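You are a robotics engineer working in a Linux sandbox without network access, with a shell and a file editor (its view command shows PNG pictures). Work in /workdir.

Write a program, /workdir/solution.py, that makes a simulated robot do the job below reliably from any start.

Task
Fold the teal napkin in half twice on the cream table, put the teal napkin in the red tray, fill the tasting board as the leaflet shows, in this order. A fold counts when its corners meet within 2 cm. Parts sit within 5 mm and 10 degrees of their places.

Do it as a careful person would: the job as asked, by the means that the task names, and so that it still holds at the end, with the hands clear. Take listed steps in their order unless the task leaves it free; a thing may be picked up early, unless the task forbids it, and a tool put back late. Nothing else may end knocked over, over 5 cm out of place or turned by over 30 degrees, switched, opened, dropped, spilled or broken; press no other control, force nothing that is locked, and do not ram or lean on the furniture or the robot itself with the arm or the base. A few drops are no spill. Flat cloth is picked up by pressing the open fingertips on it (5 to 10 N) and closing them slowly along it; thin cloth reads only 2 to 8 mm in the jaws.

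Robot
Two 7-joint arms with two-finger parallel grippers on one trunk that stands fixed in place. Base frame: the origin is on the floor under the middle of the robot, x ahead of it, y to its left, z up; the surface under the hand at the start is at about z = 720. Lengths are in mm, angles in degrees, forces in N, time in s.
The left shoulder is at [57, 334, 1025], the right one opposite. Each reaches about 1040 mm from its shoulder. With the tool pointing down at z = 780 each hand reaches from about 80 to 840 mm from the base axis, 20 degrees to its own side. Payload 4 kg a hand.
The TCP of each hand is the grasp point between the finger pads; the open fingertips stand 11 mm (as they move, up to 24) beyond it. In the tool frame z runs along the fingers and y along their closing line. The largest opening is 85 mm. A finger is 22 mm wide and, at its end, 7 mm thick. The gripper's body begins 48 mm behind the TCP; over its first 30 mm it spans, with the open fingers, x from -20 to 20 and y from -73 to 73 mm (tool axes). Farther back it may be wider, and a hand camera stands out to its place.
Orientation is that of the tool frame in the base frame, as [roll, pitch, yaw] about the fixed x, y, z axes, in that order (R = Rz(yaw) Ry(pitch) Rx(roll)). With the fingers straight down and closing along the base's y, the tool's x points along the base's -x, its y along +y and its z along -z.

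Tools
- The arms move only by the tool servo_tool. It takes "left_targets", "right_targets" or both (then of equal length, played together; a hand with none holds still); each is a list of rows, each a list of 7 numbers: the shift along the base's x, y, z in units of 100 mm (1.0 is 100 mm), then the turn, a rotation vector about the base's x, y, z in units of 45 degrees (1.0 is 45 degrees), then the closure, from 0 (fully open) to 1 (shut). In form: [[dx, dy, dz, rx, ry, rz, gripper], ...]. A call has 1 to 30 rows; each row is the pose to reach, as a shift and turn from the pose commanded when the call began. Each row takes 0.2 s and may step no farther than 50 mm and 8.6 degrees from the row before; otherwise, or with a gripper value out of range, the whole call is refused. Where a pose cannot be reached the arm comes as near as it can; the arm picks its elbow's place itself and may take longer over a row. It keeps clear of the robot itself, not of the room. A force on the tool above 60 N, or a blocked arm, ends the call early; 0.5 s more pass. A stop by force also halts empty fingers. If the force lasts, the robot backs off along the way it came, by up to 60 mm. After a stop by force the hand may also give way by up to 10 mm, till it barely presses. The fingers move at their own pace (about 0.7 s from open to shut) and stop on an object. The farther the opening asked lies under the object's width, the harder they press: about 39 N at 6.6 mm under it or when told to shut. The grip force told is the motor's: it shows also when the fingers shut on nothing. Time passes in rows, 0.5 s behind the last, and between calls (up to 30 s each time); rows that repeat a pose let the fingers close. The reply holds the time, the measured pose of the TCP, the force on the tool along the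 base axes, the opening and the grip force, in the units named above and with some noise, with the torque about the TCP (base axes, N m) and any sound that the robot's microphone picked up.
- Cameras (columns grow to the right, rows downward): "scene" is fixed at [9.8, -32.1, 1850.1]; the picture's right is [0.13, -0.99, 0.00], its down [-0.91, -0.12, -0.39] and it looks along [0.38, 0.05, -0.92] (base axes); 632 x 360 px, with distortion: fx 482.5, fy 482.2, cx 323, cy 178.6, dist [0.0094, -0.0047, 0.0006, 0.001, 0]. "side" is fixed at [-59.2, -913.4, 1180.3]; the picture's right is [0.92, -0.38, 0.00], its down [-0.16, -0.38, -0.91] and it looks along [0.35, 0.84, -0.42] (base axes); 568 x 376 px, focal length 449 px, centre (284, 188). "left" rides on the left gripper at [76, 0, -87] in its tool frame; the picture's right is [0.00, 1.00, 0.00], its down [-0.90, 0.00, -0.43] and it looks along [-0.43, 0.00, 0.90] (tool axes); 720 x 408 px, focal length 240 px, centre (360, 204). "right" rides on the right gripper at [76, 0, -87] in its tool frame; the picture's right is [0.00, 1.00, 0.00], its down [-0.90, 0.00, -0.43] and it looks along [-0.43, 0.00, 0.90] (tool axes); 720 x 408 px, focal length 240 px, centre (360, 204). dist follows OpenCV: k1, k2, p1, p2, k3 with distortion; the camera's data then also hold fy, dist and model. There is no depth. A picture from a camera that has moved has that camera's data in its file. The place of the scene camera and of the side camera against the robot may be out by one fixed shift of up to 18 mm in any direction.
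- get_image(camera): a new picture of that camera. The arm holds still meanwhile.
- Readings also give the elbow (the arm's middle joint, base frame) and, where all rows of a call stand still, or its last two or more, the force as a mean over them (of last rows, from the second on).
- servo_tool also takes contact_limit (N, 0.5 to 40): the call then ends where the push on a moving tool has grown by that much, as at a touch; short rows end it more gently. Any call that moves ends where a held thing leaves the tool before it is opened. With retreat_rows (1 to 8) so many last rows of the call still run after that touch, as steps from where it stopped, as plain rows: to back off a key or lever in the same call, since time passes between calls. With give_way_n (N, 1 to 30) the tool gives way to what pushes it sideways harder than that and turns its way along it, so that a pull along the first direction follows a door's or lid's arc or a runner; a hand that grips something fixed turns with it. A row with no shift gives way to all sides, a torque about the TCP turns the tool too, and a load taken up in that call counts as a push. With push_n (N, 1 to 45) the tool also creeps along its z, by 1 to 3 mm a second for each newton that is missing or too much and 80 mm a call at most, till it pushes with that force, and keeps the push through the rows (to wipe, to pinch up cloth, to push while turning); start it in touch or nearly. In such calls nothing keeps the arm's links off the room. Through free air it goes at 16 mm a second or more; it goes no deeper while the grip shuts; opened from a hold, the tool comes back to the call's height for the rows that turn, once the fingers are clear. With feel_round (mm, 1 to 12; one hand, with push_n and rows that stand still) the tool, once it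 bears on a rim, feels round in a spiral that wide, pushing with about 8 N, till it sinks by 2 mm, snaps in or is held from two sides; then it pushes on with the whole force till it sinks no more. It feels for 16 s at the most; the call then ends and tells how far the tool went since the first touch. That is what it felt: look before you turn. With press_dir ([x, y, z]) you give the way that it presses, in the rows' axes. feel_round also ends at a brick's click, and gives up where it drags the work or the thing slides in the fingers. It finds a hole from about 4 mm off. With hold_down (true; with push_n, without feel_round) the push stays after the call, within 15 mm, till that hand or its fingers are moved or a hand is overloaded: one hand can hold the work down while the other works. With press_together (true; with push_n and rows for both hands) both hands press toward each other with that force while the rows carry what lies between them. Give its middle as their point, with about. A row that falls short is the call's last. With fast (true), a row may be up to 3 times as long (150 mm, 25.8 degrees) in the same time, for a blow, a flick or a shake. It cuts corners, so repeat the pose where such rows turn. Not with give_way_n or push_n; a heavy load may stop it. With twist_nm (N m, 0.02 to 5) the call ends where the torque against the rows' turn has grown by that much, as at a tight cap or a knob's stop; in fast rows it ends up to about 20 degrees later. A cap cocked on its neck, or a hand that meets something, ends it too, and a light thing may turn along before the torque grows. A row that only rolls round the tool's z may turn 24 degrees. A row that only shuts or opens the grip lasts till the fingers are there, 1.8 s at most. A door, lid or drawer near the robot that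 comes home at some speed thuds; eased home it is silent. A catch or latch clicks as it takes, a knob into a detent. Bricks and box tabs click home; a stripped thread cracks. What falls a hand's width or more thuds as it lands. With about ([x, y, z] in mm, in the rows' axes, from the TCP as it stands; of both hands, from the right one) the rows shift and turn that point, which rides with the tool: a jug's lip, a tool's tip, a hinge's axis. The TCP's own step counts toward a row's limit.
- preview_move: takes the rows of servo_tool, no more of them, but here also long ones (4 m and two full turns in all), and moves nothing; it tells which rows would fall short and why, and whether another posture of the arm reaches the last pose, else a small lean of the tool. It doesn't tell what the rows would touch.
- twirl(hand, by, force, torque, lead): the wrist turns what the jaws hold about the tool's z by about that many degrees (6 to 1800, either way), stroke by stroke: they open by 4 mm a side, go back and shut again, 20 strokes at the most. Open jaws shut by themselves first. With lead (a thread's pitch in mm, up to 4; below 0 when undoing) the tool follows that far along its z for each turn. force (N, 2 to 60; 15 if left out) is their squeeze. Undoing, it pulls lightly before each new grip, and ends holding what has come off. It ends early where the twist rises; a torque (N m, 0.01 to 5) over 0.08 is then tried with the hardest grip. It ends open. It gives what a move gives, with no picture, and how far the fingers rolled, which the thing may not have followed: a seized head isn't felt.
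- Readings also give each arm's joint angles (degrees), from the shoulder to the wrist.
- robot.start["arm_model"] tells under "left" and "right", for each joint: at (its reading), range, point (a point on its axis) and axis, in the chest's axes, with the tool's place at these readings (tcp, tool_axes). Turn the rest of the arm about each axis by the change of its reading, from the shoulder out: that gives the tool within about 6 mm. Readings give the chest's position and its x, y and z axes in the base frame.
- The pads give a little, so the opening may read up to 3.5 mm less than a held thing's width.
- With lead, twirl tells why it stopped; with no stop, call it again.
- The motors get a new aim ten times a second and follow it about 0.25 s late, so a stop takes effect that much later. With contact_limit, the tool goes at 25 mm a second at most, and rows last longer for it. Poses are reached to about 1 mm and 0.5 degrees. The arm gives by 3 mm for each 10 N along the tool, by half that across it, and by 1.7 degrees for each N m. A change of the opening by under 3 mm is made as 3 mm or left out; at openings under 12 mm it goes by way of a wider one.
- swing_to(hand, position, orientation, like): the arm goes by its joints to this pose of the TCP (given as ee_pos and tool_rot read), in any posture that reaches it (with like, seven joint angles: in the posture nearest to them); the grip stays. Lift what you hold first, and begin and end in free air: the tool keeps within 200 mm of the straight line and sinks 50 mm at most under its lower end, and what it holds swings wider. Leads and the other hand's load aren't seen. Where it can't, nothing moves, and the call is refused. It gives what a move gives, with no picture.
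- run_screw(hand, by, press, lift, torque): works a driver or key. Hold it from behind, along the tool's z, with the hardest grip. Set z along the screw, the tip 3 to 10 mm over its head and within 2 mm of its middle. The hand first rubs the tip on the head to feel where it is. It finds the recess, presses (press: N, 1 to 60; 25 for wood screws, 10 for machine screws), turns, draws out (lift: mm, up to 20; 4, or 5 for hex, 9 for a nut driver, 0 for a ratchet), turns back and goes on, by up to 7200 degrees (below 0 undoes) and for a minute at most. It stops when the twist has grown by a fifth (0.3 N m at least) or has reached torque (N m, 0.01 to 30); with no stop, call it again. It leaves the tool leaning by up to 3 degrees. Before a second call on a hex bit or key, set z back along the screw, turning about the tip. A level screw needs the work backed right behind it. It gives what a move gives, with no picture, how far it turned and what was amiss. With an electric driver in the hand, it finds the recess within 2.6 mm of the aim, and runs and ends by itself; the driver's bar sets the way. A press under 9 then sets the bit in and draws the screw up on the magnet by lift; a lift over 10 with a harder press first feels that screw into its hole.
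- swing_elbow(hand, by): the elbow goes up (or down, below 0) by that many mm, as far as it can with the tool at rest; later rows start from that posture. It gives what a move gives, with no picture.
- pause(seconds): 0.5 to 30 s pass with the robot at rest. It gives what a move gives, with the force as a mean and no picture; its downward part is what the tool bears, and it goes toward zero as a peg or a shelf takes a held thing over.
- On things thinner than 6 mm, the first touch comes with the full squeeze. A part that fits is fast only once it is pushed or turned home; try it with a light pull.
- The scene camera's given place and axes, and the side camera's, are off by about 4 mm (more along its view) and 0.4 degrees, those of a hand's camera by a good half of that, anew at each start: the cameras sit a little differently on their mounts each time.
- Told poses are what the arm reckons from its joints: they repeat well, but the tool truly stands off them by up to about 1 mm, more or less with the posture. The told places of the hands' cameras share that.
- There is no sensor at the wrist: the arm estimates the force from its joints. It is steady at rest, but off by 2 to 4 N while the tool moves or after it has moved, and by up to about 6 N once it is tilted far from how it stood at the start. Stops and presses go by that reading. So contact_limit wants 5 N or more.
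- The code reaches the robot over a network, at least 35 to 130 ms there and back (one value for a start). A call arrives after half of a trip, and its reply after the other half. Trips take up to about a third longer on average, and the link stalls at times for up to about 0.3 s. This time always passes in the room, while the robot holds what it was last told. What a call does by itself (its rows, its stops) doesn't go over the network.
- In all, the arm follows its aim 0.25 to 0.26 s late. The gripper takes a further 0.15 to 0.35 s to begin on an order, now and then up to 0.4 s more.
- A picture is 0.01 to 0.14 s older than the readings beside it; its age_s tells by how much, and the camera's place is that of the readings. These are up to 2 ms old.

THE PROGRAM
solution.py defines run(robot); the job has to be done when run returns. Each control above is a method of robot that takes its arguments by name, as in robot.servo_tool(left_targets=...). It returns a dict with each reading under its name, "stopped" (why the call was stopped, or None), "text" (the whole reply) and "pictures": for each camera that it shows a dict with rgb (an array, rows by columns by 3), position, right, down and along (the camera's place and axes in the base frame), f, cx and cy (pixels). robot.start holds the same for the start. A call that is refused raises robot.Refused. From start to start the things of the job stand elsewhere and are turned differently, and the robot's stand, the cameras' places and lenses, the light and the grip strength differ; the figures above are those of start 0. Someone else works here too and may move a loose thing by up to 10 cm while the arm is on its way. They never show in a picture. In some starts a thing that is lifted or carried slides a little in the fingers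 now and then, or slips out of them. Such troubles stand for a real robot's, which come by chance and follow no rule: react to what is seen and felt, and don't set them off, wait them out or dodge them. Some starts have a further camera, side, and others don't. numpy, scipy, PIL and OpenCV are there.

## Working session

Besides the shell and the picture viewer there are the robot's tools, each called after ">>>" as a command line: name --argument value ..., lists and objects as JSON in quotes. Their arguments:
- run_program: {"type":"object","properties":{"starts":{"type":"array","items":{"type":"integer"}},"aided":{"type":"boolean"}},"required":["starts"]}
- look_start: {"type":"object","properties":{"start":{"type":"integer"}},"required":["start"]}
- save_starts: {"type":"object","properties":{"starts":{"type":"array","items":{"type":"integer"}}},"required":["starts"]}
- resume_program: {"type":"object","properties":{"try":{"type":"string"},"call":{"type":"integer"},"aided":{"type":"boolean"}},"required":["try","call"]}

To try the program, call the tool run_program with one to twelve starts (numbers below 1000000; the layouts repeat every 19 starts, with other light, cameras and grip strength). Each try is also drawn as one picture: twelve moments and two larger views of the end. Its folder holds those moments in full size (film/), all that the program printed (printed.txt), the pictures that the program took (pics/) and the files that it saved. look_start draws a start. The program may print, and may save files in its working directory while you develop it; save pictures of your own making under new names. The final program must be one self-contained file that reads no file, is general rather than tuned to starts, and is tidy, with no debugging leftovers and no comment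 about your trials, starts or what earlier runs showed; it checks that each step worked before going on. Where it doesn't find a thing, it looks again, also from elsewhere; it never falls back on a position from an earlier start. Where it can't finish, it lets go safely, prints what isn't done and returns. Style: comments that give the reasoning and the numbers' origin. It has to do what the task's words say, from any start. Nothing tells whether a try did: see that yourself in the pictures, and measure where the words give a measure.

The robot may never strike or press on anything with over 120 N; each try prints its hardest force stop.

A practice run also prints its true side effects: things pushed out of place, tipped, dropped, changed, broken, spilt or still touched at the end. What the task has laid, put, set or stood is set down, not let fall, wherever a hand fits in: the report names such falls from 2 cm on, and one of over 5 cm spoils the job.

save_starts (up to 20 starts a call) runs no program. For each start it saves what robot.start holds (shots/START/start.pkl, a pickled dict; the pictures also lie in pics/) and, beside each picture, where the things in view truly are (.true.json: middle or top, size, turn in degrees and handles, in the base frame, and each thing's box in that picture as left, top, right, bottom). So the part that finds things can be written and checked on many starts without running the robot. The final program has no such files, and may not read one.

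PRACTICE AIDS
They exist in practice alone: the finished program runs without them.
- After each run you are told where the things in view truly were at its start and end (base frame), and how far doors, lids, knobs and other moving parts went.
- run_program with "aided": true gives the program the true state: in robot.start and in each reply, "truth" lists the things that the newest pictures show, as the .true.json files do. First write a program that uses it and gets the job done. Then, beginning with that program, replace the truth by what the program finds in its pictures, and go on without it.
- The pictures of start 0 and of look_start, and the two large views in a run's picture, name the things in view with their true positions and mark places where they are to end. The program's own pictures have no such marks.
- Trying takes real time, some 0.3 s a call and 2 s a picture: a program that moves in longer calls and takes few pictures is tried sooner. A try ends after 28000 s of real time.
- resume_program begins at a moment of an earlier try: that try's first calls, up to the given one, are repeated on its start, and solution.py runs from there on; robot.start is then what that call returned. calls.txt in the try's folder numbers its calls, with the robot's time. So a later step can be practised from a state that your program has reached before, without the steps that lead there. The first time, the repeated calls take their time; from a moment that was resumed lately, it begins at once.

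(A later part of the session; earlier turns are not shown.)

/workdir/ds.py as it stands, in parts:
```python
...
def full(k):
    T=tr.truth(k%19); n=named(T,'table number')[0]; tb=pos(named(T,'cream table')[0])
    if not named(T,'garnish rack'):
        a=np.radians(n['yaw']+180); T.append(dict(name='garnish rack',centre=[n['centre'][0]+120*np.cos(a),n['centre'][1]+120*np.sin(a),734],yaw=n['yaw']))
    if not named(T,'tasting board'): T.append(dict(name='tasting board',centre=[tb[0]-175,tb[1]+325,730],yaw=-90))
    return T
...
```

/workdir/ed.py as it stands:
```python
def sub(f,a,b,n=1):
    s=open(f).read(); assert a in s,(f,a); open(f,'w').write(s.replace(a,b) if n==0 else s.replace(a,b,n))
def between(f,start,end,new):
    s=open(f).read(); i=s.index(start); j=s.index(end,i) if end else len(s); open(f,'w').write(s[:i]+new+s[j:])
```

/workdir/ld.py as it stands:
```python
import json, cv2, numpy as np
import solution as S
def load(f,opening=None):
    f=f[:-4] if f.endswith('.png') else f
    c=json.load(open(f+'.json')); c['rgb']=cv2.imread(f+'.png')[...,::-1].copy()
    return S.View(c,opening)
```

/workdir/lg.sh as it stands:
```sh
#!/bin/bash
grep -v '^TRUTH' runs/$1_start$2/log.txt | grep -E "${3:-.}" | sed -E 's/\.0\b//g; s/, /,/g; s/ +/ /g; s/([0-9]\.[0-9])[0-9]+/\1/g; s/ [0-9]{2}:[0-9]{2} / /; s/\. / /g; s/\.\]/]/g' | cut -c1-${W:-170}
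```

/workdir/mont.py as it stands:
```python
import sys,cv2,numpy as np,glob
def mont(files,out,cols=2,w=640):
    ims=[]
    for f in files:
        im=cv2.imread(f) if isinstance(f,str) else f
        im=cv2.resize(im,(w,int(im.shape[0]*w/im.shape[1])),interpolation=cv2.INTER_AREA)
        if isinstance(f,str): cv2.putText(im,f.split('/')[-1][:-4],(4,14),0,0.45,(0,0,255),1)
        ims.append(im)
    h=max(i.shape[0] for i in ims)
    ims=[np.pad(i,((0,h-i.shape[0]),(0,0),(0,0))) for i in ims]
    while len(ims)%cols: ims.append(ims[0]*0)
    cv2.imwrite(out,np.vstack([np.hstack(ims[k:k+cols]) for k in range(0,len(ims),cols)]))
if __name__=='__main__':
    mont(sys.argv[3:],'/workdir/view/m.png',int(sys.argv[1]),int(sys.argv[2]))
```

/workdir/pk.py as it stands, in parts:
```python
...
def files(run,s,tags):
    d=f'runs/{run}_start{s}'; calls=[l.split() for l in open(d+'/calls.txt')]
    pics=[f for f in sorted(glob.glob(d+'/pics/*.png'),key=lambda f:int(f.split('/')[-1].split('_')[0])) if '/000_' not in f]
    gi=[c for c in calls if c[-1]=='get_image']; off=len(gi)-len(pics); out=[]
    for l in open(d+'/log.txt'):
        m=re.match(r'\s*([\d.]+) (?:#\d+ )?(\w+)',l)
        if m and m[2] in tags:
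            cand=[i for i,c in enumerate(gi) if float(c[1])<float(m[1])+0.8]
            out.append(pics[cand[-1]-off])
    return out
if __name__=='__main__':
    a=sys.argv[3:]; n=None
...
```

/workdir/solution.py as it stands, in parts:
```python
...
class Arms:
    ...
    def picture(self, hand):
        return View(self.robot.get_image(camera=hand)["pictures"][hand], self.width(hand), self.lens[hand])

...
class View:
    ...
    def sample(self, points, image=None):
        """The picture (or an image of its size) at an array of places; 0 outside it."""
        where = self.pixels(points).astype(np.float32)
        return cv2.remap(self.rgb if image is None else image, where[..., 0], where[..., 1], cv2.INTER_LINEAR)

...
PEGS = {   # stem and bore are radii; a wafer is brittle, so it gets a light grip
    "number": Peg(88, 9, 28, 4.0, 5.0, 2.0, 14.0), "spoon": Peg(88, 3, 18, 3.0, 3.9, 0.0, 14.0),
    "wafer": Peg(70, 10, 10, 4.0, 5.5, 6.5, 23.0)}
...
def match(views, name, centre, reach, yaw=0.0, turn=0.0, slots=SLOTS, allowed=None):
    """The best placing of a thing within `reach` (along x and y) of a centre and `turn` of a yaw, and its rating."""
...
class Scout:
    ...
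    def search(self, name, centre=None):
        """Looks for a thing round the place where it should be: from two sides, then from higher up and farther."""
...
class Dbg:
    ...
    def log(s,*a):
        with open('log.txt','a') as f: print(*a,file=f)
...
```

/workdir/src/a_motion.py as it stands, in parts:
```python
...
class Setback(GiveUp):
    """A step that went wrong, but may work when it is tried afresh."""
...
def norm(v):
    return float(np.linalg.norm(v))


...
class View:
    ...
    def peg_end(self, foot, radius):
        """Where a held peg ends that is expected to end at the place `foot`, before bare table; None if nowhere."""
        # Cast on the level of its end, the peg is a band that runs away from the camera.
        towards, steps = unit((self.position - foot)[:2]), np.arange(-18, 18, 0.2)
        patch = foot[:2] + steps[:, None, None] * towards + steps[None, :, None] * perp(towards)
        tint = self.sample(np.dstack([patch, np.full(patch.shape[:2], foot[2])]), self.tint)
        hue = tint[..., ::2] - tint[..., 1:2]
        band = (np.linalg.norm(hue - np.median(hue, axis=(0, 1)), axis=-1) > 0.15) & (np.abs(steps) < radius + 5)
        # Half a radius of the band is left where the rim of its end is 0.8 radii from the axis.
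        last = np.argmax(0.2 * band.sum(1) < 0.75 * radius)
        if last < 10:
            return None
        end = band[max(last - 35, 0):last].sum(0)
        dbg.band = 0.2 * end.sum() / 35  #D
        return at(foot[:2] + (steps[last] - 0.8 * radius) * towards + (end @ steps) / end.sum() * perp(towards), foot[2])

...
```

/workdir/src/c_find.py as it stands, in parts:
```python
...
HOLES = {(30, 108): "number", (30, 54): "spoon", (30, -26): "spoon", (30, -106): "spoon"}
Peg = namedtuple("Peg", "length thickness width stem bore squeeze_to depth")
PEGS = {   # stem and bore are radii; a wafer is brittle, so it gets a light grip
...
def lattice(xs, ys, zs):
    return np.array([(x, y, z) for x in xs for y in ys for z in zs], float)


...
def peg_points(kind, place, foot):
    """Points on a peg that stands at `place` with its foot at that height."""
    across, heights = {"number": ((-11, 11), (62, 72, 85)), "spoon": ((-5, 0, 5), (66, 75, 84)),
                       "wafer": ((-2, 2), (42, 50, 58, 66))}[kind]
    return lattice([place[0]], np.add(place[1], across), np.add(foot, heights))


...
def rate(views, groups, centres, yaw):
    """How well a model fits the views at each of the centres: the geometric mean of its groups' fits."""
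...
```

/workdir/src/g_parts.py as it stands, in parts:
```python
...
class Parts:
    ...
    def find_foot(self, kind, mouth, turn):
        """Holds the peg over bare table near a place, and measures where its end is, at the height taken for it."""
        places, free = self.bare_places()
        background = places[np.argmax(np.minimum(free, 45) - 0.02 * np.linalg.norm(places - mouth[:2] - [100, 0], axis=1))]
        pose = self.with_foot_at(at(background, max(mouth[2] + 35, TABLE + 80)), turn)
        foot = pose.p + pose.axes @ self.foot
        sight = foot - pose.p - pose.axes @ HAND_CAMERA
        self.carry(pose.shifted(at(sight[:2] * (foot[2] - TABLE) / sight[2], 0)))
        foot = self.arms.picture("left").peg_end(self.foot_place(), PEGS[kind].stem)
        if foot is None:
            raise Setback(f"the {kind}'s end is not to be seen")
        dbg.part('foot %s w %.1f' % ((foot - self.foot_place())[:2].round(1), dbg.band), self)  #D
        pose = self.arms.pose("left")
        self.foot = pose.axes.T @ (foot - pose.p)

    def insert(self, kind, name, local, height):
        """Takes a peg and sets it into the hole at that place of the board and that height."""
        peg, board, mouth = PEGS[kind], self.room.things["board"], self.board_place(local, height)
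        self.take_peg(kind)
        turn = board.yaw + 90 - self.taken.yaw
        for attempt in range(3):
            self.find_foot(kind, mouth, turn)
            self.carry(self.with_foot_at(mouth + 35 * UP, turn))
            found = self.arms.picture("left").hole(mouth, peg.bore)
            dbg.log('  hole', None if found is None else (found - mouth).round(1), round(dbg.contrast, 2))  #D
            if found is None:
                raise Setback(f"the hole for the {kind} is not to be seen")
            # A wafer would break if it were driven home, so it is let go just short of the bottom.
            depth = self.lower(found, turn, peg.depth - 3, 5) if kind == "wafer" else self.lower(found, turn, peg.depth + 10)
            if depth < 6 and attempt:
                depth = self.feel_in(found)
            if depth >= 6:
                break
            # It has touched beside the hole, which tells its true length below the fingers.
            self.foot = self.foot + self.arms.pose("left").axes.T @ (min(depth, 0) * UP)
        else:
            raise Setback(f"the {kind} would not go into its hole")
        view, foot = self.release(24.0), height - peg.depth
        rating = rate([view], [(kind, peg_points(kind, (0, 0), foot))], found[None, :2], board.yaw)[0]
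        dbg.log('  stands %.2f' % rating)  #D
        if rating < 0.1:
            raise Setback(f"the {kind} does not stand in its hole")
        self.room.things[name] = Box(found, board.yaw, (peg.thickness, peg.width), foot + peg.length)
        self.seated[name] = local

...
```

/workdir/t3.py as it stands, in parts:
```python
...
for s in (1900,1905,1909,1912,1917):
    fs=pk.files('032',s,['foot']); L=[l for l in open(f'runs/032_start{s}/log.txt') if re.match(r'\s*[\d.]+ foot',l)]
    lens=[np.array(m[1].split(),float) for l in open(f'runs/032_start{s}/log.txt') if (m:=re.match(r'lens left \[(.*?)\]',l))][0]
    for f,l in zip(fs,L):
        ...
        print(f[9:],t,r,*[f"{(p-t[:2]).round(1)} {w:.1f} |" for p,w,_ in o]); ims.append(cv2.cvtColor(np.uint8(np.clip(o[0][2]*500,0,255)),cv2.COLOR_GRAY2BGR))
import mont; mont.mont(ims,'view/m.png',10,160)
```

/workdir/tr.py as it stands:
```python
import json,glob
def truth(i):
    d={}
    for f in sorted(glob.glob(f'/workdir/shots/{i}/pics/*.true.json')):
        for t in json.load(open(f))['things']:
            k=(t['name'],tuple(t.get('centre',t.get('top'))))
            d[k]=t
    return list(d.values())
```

```bash
cd /workdir && cat > t4.py <<'E'
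import re,sys,glob,numpy as np,cv2,mont
from ld import load
from solution import *
def holes(run,s):
    d=f'runs/{run}_start{s}'; calls=[l.split() for l in open(d+'/calls.txt')]
    pics=[f for f in sorted(glob.glob(d+'/pics/*.png'),key=lambda f:int(f.split('/')[-1].split('_')[0])) if '/000_' not in f]
    gi=[c for c in calls if c[-1]=='get_image']; off=len(gi)-len(pics); L=open(d+'/log.txt').read().split('\n')
    lens=[np.array(m[1].split(),float) for l in L if (m:=re.match(r'lens left \[(.*?)\]',l))][0]
    for i,l in enumerate(L):
        if l.startswith('STEP'): st=l[5:].rsplit(' ',1)[0]
        if l.startswith('  hole [') and ' above ' in L[i+1]:
            n=L[i+1]; t=float(n.split()[0]); f=pics[[k for k,c in enumerate(gi) if float(c[1])<t][-1]-off]
            A=[np.array(x.split(),float) for x in re.findall(r'\[(.*?)\]',n)]; found=A[0]-A[1]; dev=np.array(re.search(r'\[(.*?)\]',l)[1].split(),float)
            v=load(f,5); v.position=v.position+lens@v.axes
            yield st,v,found,found-dev,A[0],A[2],f
if __name__=='__main__':
    ims=[]
    for s in (1919,1921,1927,1930,1922):
        for st,v,found,exp,foot,true,f in list(holes('044',s)):
            if 'wafer' in st and 'van' not in st: continue
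            steps=np.arange(-12,12,0.15); patch=found+np.stack(np.meshgrid(-steps,-steps,[0.],indexing='ij'),-1)[:,:,0]
            im=np.ascontiguousarray(v.sample(patch)[...,::-1]); im=np.clip(im*1.5,0,255).astype(np.uint8); r=PEGS[st.split()[0]].bore
            cv2.circle(im,(80,80),int(r/0.15),(0,255,0),1); cv2.putText(im,f'{s%100} {st[:2]}{st[-1]} {(found-exp)[1]:.1f}',(2,12),0,0.45,(255,0,0),1); ims.append(im)
    mont.mont(ims[:40],'view/m.png',10,160)
E
python3 t4.py
```

```text
(no output)
```

View /workdir/view/m.png

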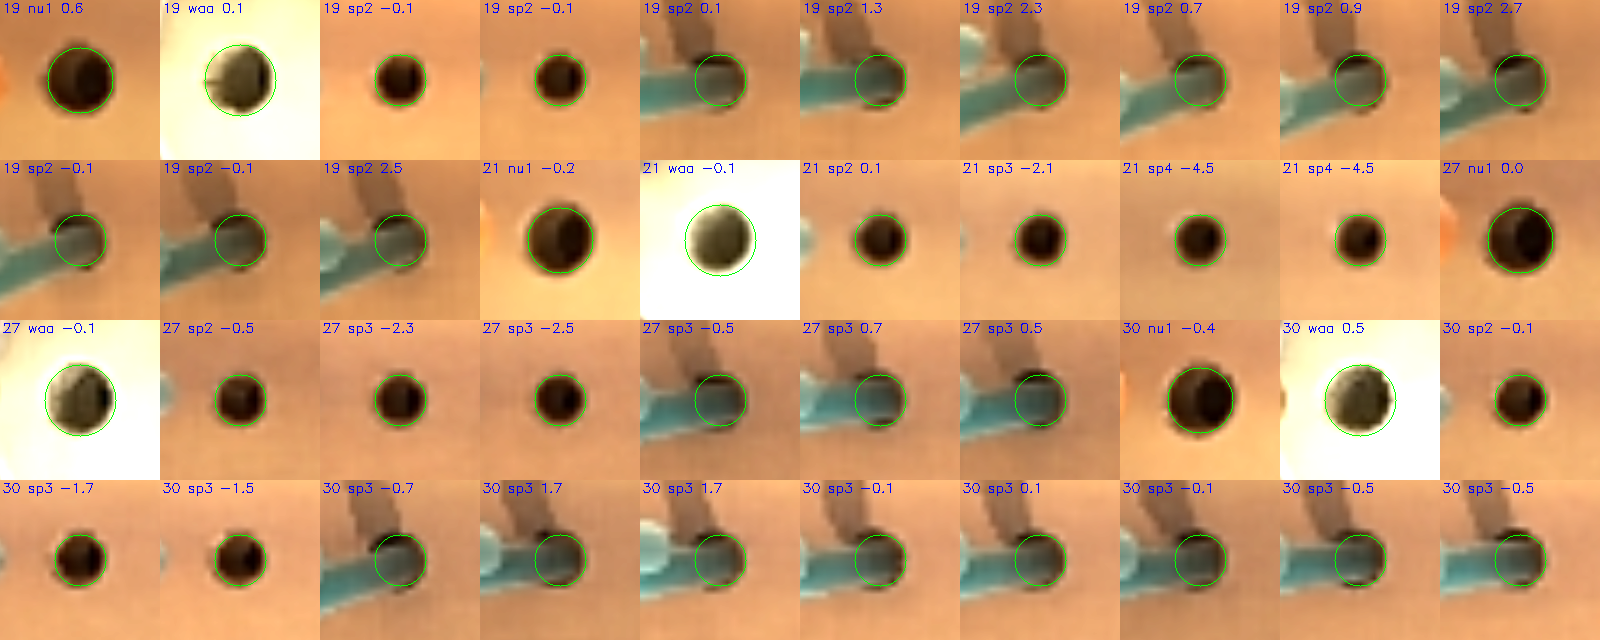

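```bash
cd /workdir && cat > t5.py <<'E'
from t4 import *
import tr,collections
R=collections.defaultdict(list); run=sys.argv[1]
for s in map(int,sys.argv[2:]):
    import ds; T=ds.full(s%19); b=[t for t in T if t['name']=='tasting board'][0]['centre']; seen=set()
    for st,v,found,exp,foot,true,f in holes(run,s):
        k=st.split()[0]
        if st in seen: continue
        seen.add(st)
        if norm(foot[:2]-true[:2])<6: R[k+' foot-true'].append((foot-true))
        if k=='number': R['number hole-true'].append(found-(np.array([b[0]+30,b[1]+108,740])))
        R[k+' found-expected'].append(found-exp)
for k,v in sorted(R.items()): print(k,len(v),np.mean(v,0).round(1),np.std(v,0).round(1))
E
python3 t5.py 044 $(seq 1919 1930); W=130 ./lg.sh 044 1925 | sed -n '/STEP chocolate/,/STEP wafer in van/p' | grep -v found | head -12;  for s in $(seq 1919 1930); do W=130 ./lg.sh 044 $s | sed -n '/STEP wafer in van/,/STEP spoon/p' | grep -E "lowered" | sed -E 's/.*to mouth (\[[^]]*\]).* w ([0-9. ]+) F.*/\1 \2/' | tr '\n' '|'; echo; done
```

```text
number foot-true 12 [-0.3 -0.6  0.1] [0.6 1.  0.7]
number found-expected 12 [ 0.1 -0.1  0. ] [0.4 0.3 0. ]
number hole-true 12 [-0.1 -0.7  0. ] [0.6 0.5 0. ]
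spoon foot-true 28 [-0.3  1.9  0. ] [0.7 1.  0.3]
spoon found-expected 28 [ 0.1 -1.4  0. ] [1.  1.3 0. ]
wafer foot-true 36 [-0.  -0.7  0. ] [0.7 0.6 0.4]
wafer found-expected 36 [-0.1 -0.1  0. ] [0.6 0.5 0. ]
STEP chocolate taster 122.2
124.7 #69 AIM chocolate taster [-1.2 -0.6]
 129.3 gripped foot [527.9 141.6 720 ] true [529 142 720] tilt 0 yaw -160 w 48.3 17.6 F [-1 -0 2]
 board there 0.8
 135.2 above foot [371.6 251.3 745.8] to mouth [ 0.2 -0.3 5.8] true [373 251 741] tilt 4 yaw -163 w 48.6 18.8 F [0 1 2]
 136.8 lowered foot [371.7 251.8 739.6] to mouth [ 0.3 0.3 -0.4] true [373 252 735] tilt 4 yaw -163 w 48.6 18.2 F [-1 0 -0]
 154.7 felt foot [372.8 251 728.6] to mouth [ 1.4 -0.5 -11.4] true [374 251 726] tilt 0 yaw -164 w 48.6 18.6 F [-1 0 8]
clock: 154.7
left_ee_pos: [372.5,251.3,771.4]
left_tool_rot: [179.9,0.2,-35.5]
left_wrist_force: [0.3,1.2,6.8]
left_mean force: [-1.4,0.3,8.2]
[ 0.2 -0.4 -19.8] 8.5 5.7|[ -0.8 -0.1 -20.1] 8.5 5|[ -0.8 0.8 -20.3] 8.5 5.6|
[ 0 0.2 -20.5] 8.4 5.9|[ -0.5 -0.1 -21 ] 8.4 7.2|[ 0 0.1 -20.3] 6.8 13|
[ -0.2 -0.1 -20.3] 8.4 6.5|[ 0.6 0.1 -19.9] 8.4 7.4|[ 0 0.3 -20.2] 6.1 16.2|
[ -0.8 0.2 -19.8] 8.4 6.4|[ 0.1 0 -19.9] 8.4 6.9|[ 0.7 -0.4 -19.8] 8.4 7.2|
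[ 0.1 -1.1 -20 ] 8.5 5.5|[ -0.1 0.1 -20.1] 7.5 12.6|[ 0.1 0.3 -20.4] 8.2 9.4|
[ 0.4 -0.3 -19.4] 8.3 5.7|[ 0 -0.5 -20.4] 8.3 6.2|[ -0 0.1 -20.4] 8.3 6.9|
[ -0.3 0.2 -20.4] 8.7 4.9|[ 0 0.3 -20.7] 8.7 5|[ -0.4 -0.6 -19.4] 8.7 4|
[ 0.5 -0.1 -20 ] 8.3 5.8|[ -0.1 -0.3 -20.8] 8.3 6.9|[ -0.4 -0.1 -20.6] 8.3 6.9|
[ -0.5 0.3 -20.2] 8.4 5.6|[ 0.2 -0.1 -19.7] 8.8 4.6|[ -0.7 -0.2 -19.8] 8.8 4.6|
[ 0.1 -0.2 -19.5] 8.3 6.5|[ -0.7 0.2 -20.1] 8.3 7|[ -0.3 0.6 -19.4] 8.3 6.2|
[ -0.4 0.5 -20.3] 8.4 5.5|[ 0.4 0.3 -19.9] 8.4 5.3|[ -0.1 -0.2 -19.7] 8.4 6.8|
[ 0.2 0.4 -20.1] 8.4 5|[ -0.3 -0.1 -19.7] 7.2 13.3|[ -0.7 -0 -19.5] 6.8 13.2|
```

```bash
cd /workdir && W=140 ./lg.sh 044 1920 | sed -n '/STEP spoon in hole 2/,/STEP spoon in hole 3/p' | head -14; awk '$2>186 && $2<200' runs/044_start1920/calls.txt; ls runs/044_start1920/pics/*.png | tail -22 | xargs -n1 basename | tr '\n' ' '; F=$(ls runs/044_start1920/pics/*left.png | tail -19 | head -4); python3 mont.py 2 720 $F
```

```text
STEP spoon in hole 2 185.6
 found rack 1.0 [681 174] err [ 0.3 -1.1] -0.4
187.7 #131 AIM spoon [ 0.8 -1.1]
 192.2 gripped foot [680 93.9 727 ] true [680 95 727] tilt 0 yaw -90 w 2.8 34.9 F [1 1 0]
STOP servo_tool stopped in row 9 (left hand): the held thing left the tool; the commanded pose is now the measured one
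TEXT 195.8 ['heard: thud[[334,241,1331],[65,-342,1445]]']
SETBACK stopped in row 9 (left hand): the held thing left the tool; the commanded pose is now the measured one
 195.8 LOST true [681 135 727] tilt 0 yaw -90 w 0 31.7 F [ 1 1 -1] heard: thud
 found rack 0.9 [681 175] err [-0.1 0.2] -0.4
 found board 0.8 [483 175] err [2.6 0.5] -0
 found board 3.0 [481 175] err [0.5 0.6] -0
 found rack 1.0 [681 174] err [ 0.3 -0.7] -0.2
214.7 #151 AIM spoon [ 0.2 -0.7]
 219.2 gripped foot [681.5 134.3 727 ] true [682 135 727] tilt 0 yaw -90 w 2.8 35.1 F [ 2 -1 -1]
130 187.7 s servo_tool
131 187.7 s get_image
132 188.9 s servo_tool
133 190.9 s servo_tool
134 192.2 s servo_tool
135 193.3 s servo_tool
136 195.8 s servo_tool
137 195.8 s get_image
138 197.4 s servo_tool
139 198.7 s servo_tool
167_left.png 169_left.png 172_left.png 174_left.png 176_left.png 178_left.png 185_left.png 188_left.png 190_left.png 193_left.png 195_left.png 198_left.png 200_left.png 202_left.png 205_left.png 207_left.png 213_left.png 215_left.png 222_left.png 224_left.png 231_left.png 233_scene.png 
```

View /workdir/view/m.png

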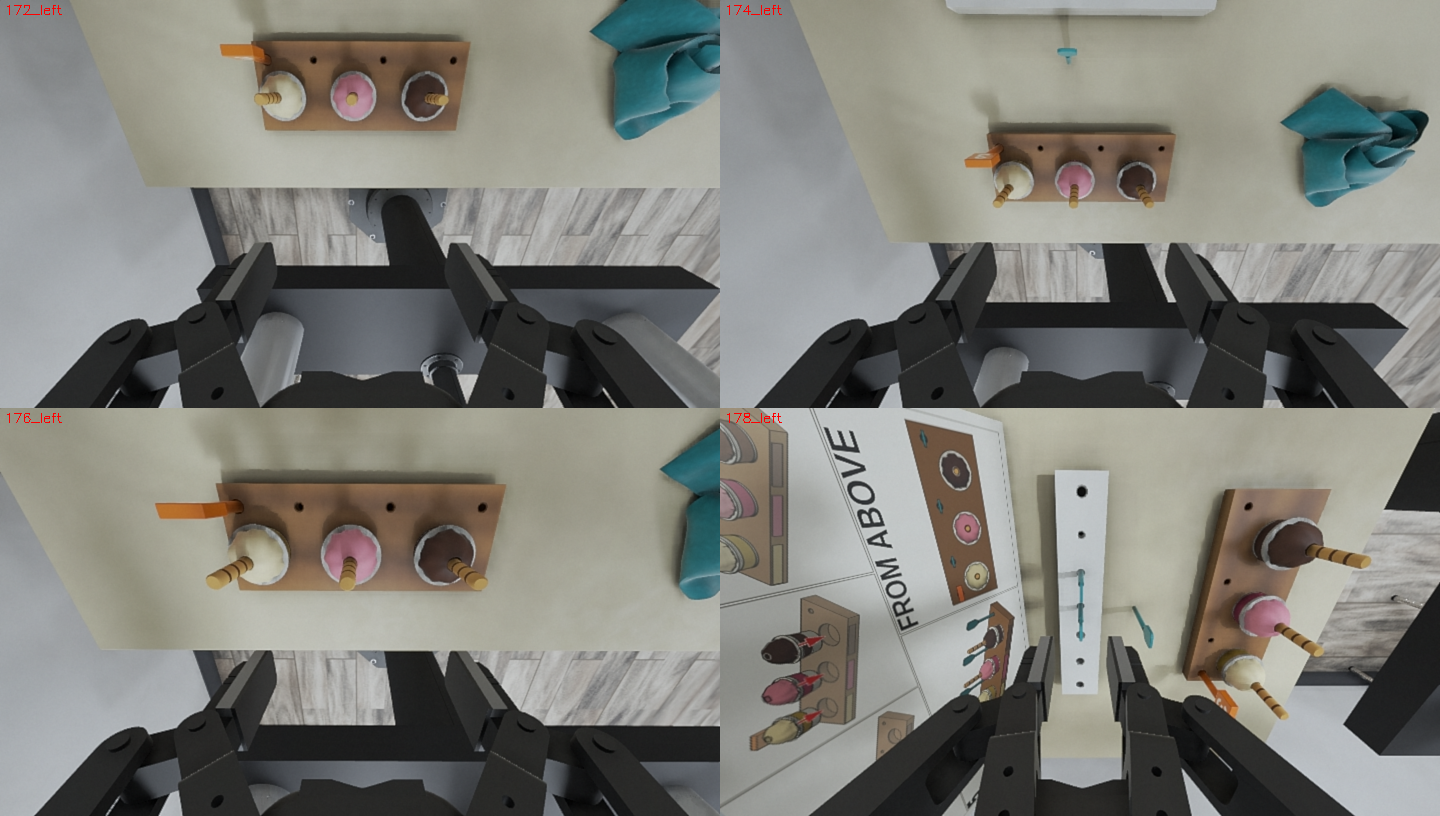

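```bash
cd /workdir && grep -h "DONE" runs/044_start19{19,22,28,30}/log.txt | grep -E "whole|left hand" ; ls -l --time-style=full-iso runs/044_start19*/film.png | awk '{print $7}' | cut -c1-8 | tr '\n' ' '
python3 - <<'E'
from ed import *
f='src/c_find.py'
between(f,"Peg = namedtuple","SLOTS =",'''Peg = namedtuple("Peg", "length thickness width end bore squeeze_to depth")
PEGS = {   # end and bore are the radii of its lower end and of its hole; a wafer is brittle, so it gets a light grip
    "number": Peg(88, 9, 28, 3.2, 5.0, 2.0, 14.0), "spoon": Peg(88, 3, 18, 0.0, 3.9, 0.0, 14.0),
    "wafer": Peg(70, 10, 10, 3.2, 5.5, 7.0, 23.0)}
''')
f='src/a_motion.py'
sub(f,"(np.abs(steps) < radius + 5)","(np.abs(steps) < 9)")
sub(f,"""        # Half a radius of the band is left where the rim of its end is 0.8 radii from the axis.
        last = np.argmax(0.2 * band.sum(1) < 0.75 * radius)""","""        last = np.argmax(0.2 * band.sum(1) < 2.6)""")
sub(f,"(steps[last] - 0.8 * radius)","(steps[last] - radius)")
f='src/g_parts.py'
sub(f,"PEGS[kind].stem)","PEGS[kind].end)")
sub(f,"""        rating = rate([view], [(kind, peg_points(kind, (0, 0), foot))], found[None, :2], board.yaw)[0]
""","""        # A peg may lean in its hole, which moves its upper part by some millimetres.
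        leans = found[:2] + lattice(range(-8, 9, 2), range(-8, 9, 4), [0])[:, :2]
        rating = rate([view], [(kind, peg_points(kind, (0, 0), foot))], leans, board.yaw).max()
""")
sub(f,"if rating < 0.1:\n            raise Setback(f\"the {kind} does","if rating < 0.3:\n            raise Setback(f\"the {kind} does")
E
./build.sh common e11
```

```text
DONE the whole job 67.6 55:41
DONE clearing the left hand 555.5 08:51
DONE the whole job 77.0 55:18
DONE clearing the left hand 366.8 03:10
DONE the whole job 72.6 55:11
DONE clearing the left hand 307.6 01:02
DONE the whole job 61.8 55:39
DONE clearing the left hand 515.4 07:36
00:00:00 00:00:00 00:00:00 00:00:00 00:00:00 00:00:00 00:00:00 00:00:00 00:00:00 00:00:00 00:00:00 00:00:00 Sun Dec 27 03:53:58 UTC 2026
```

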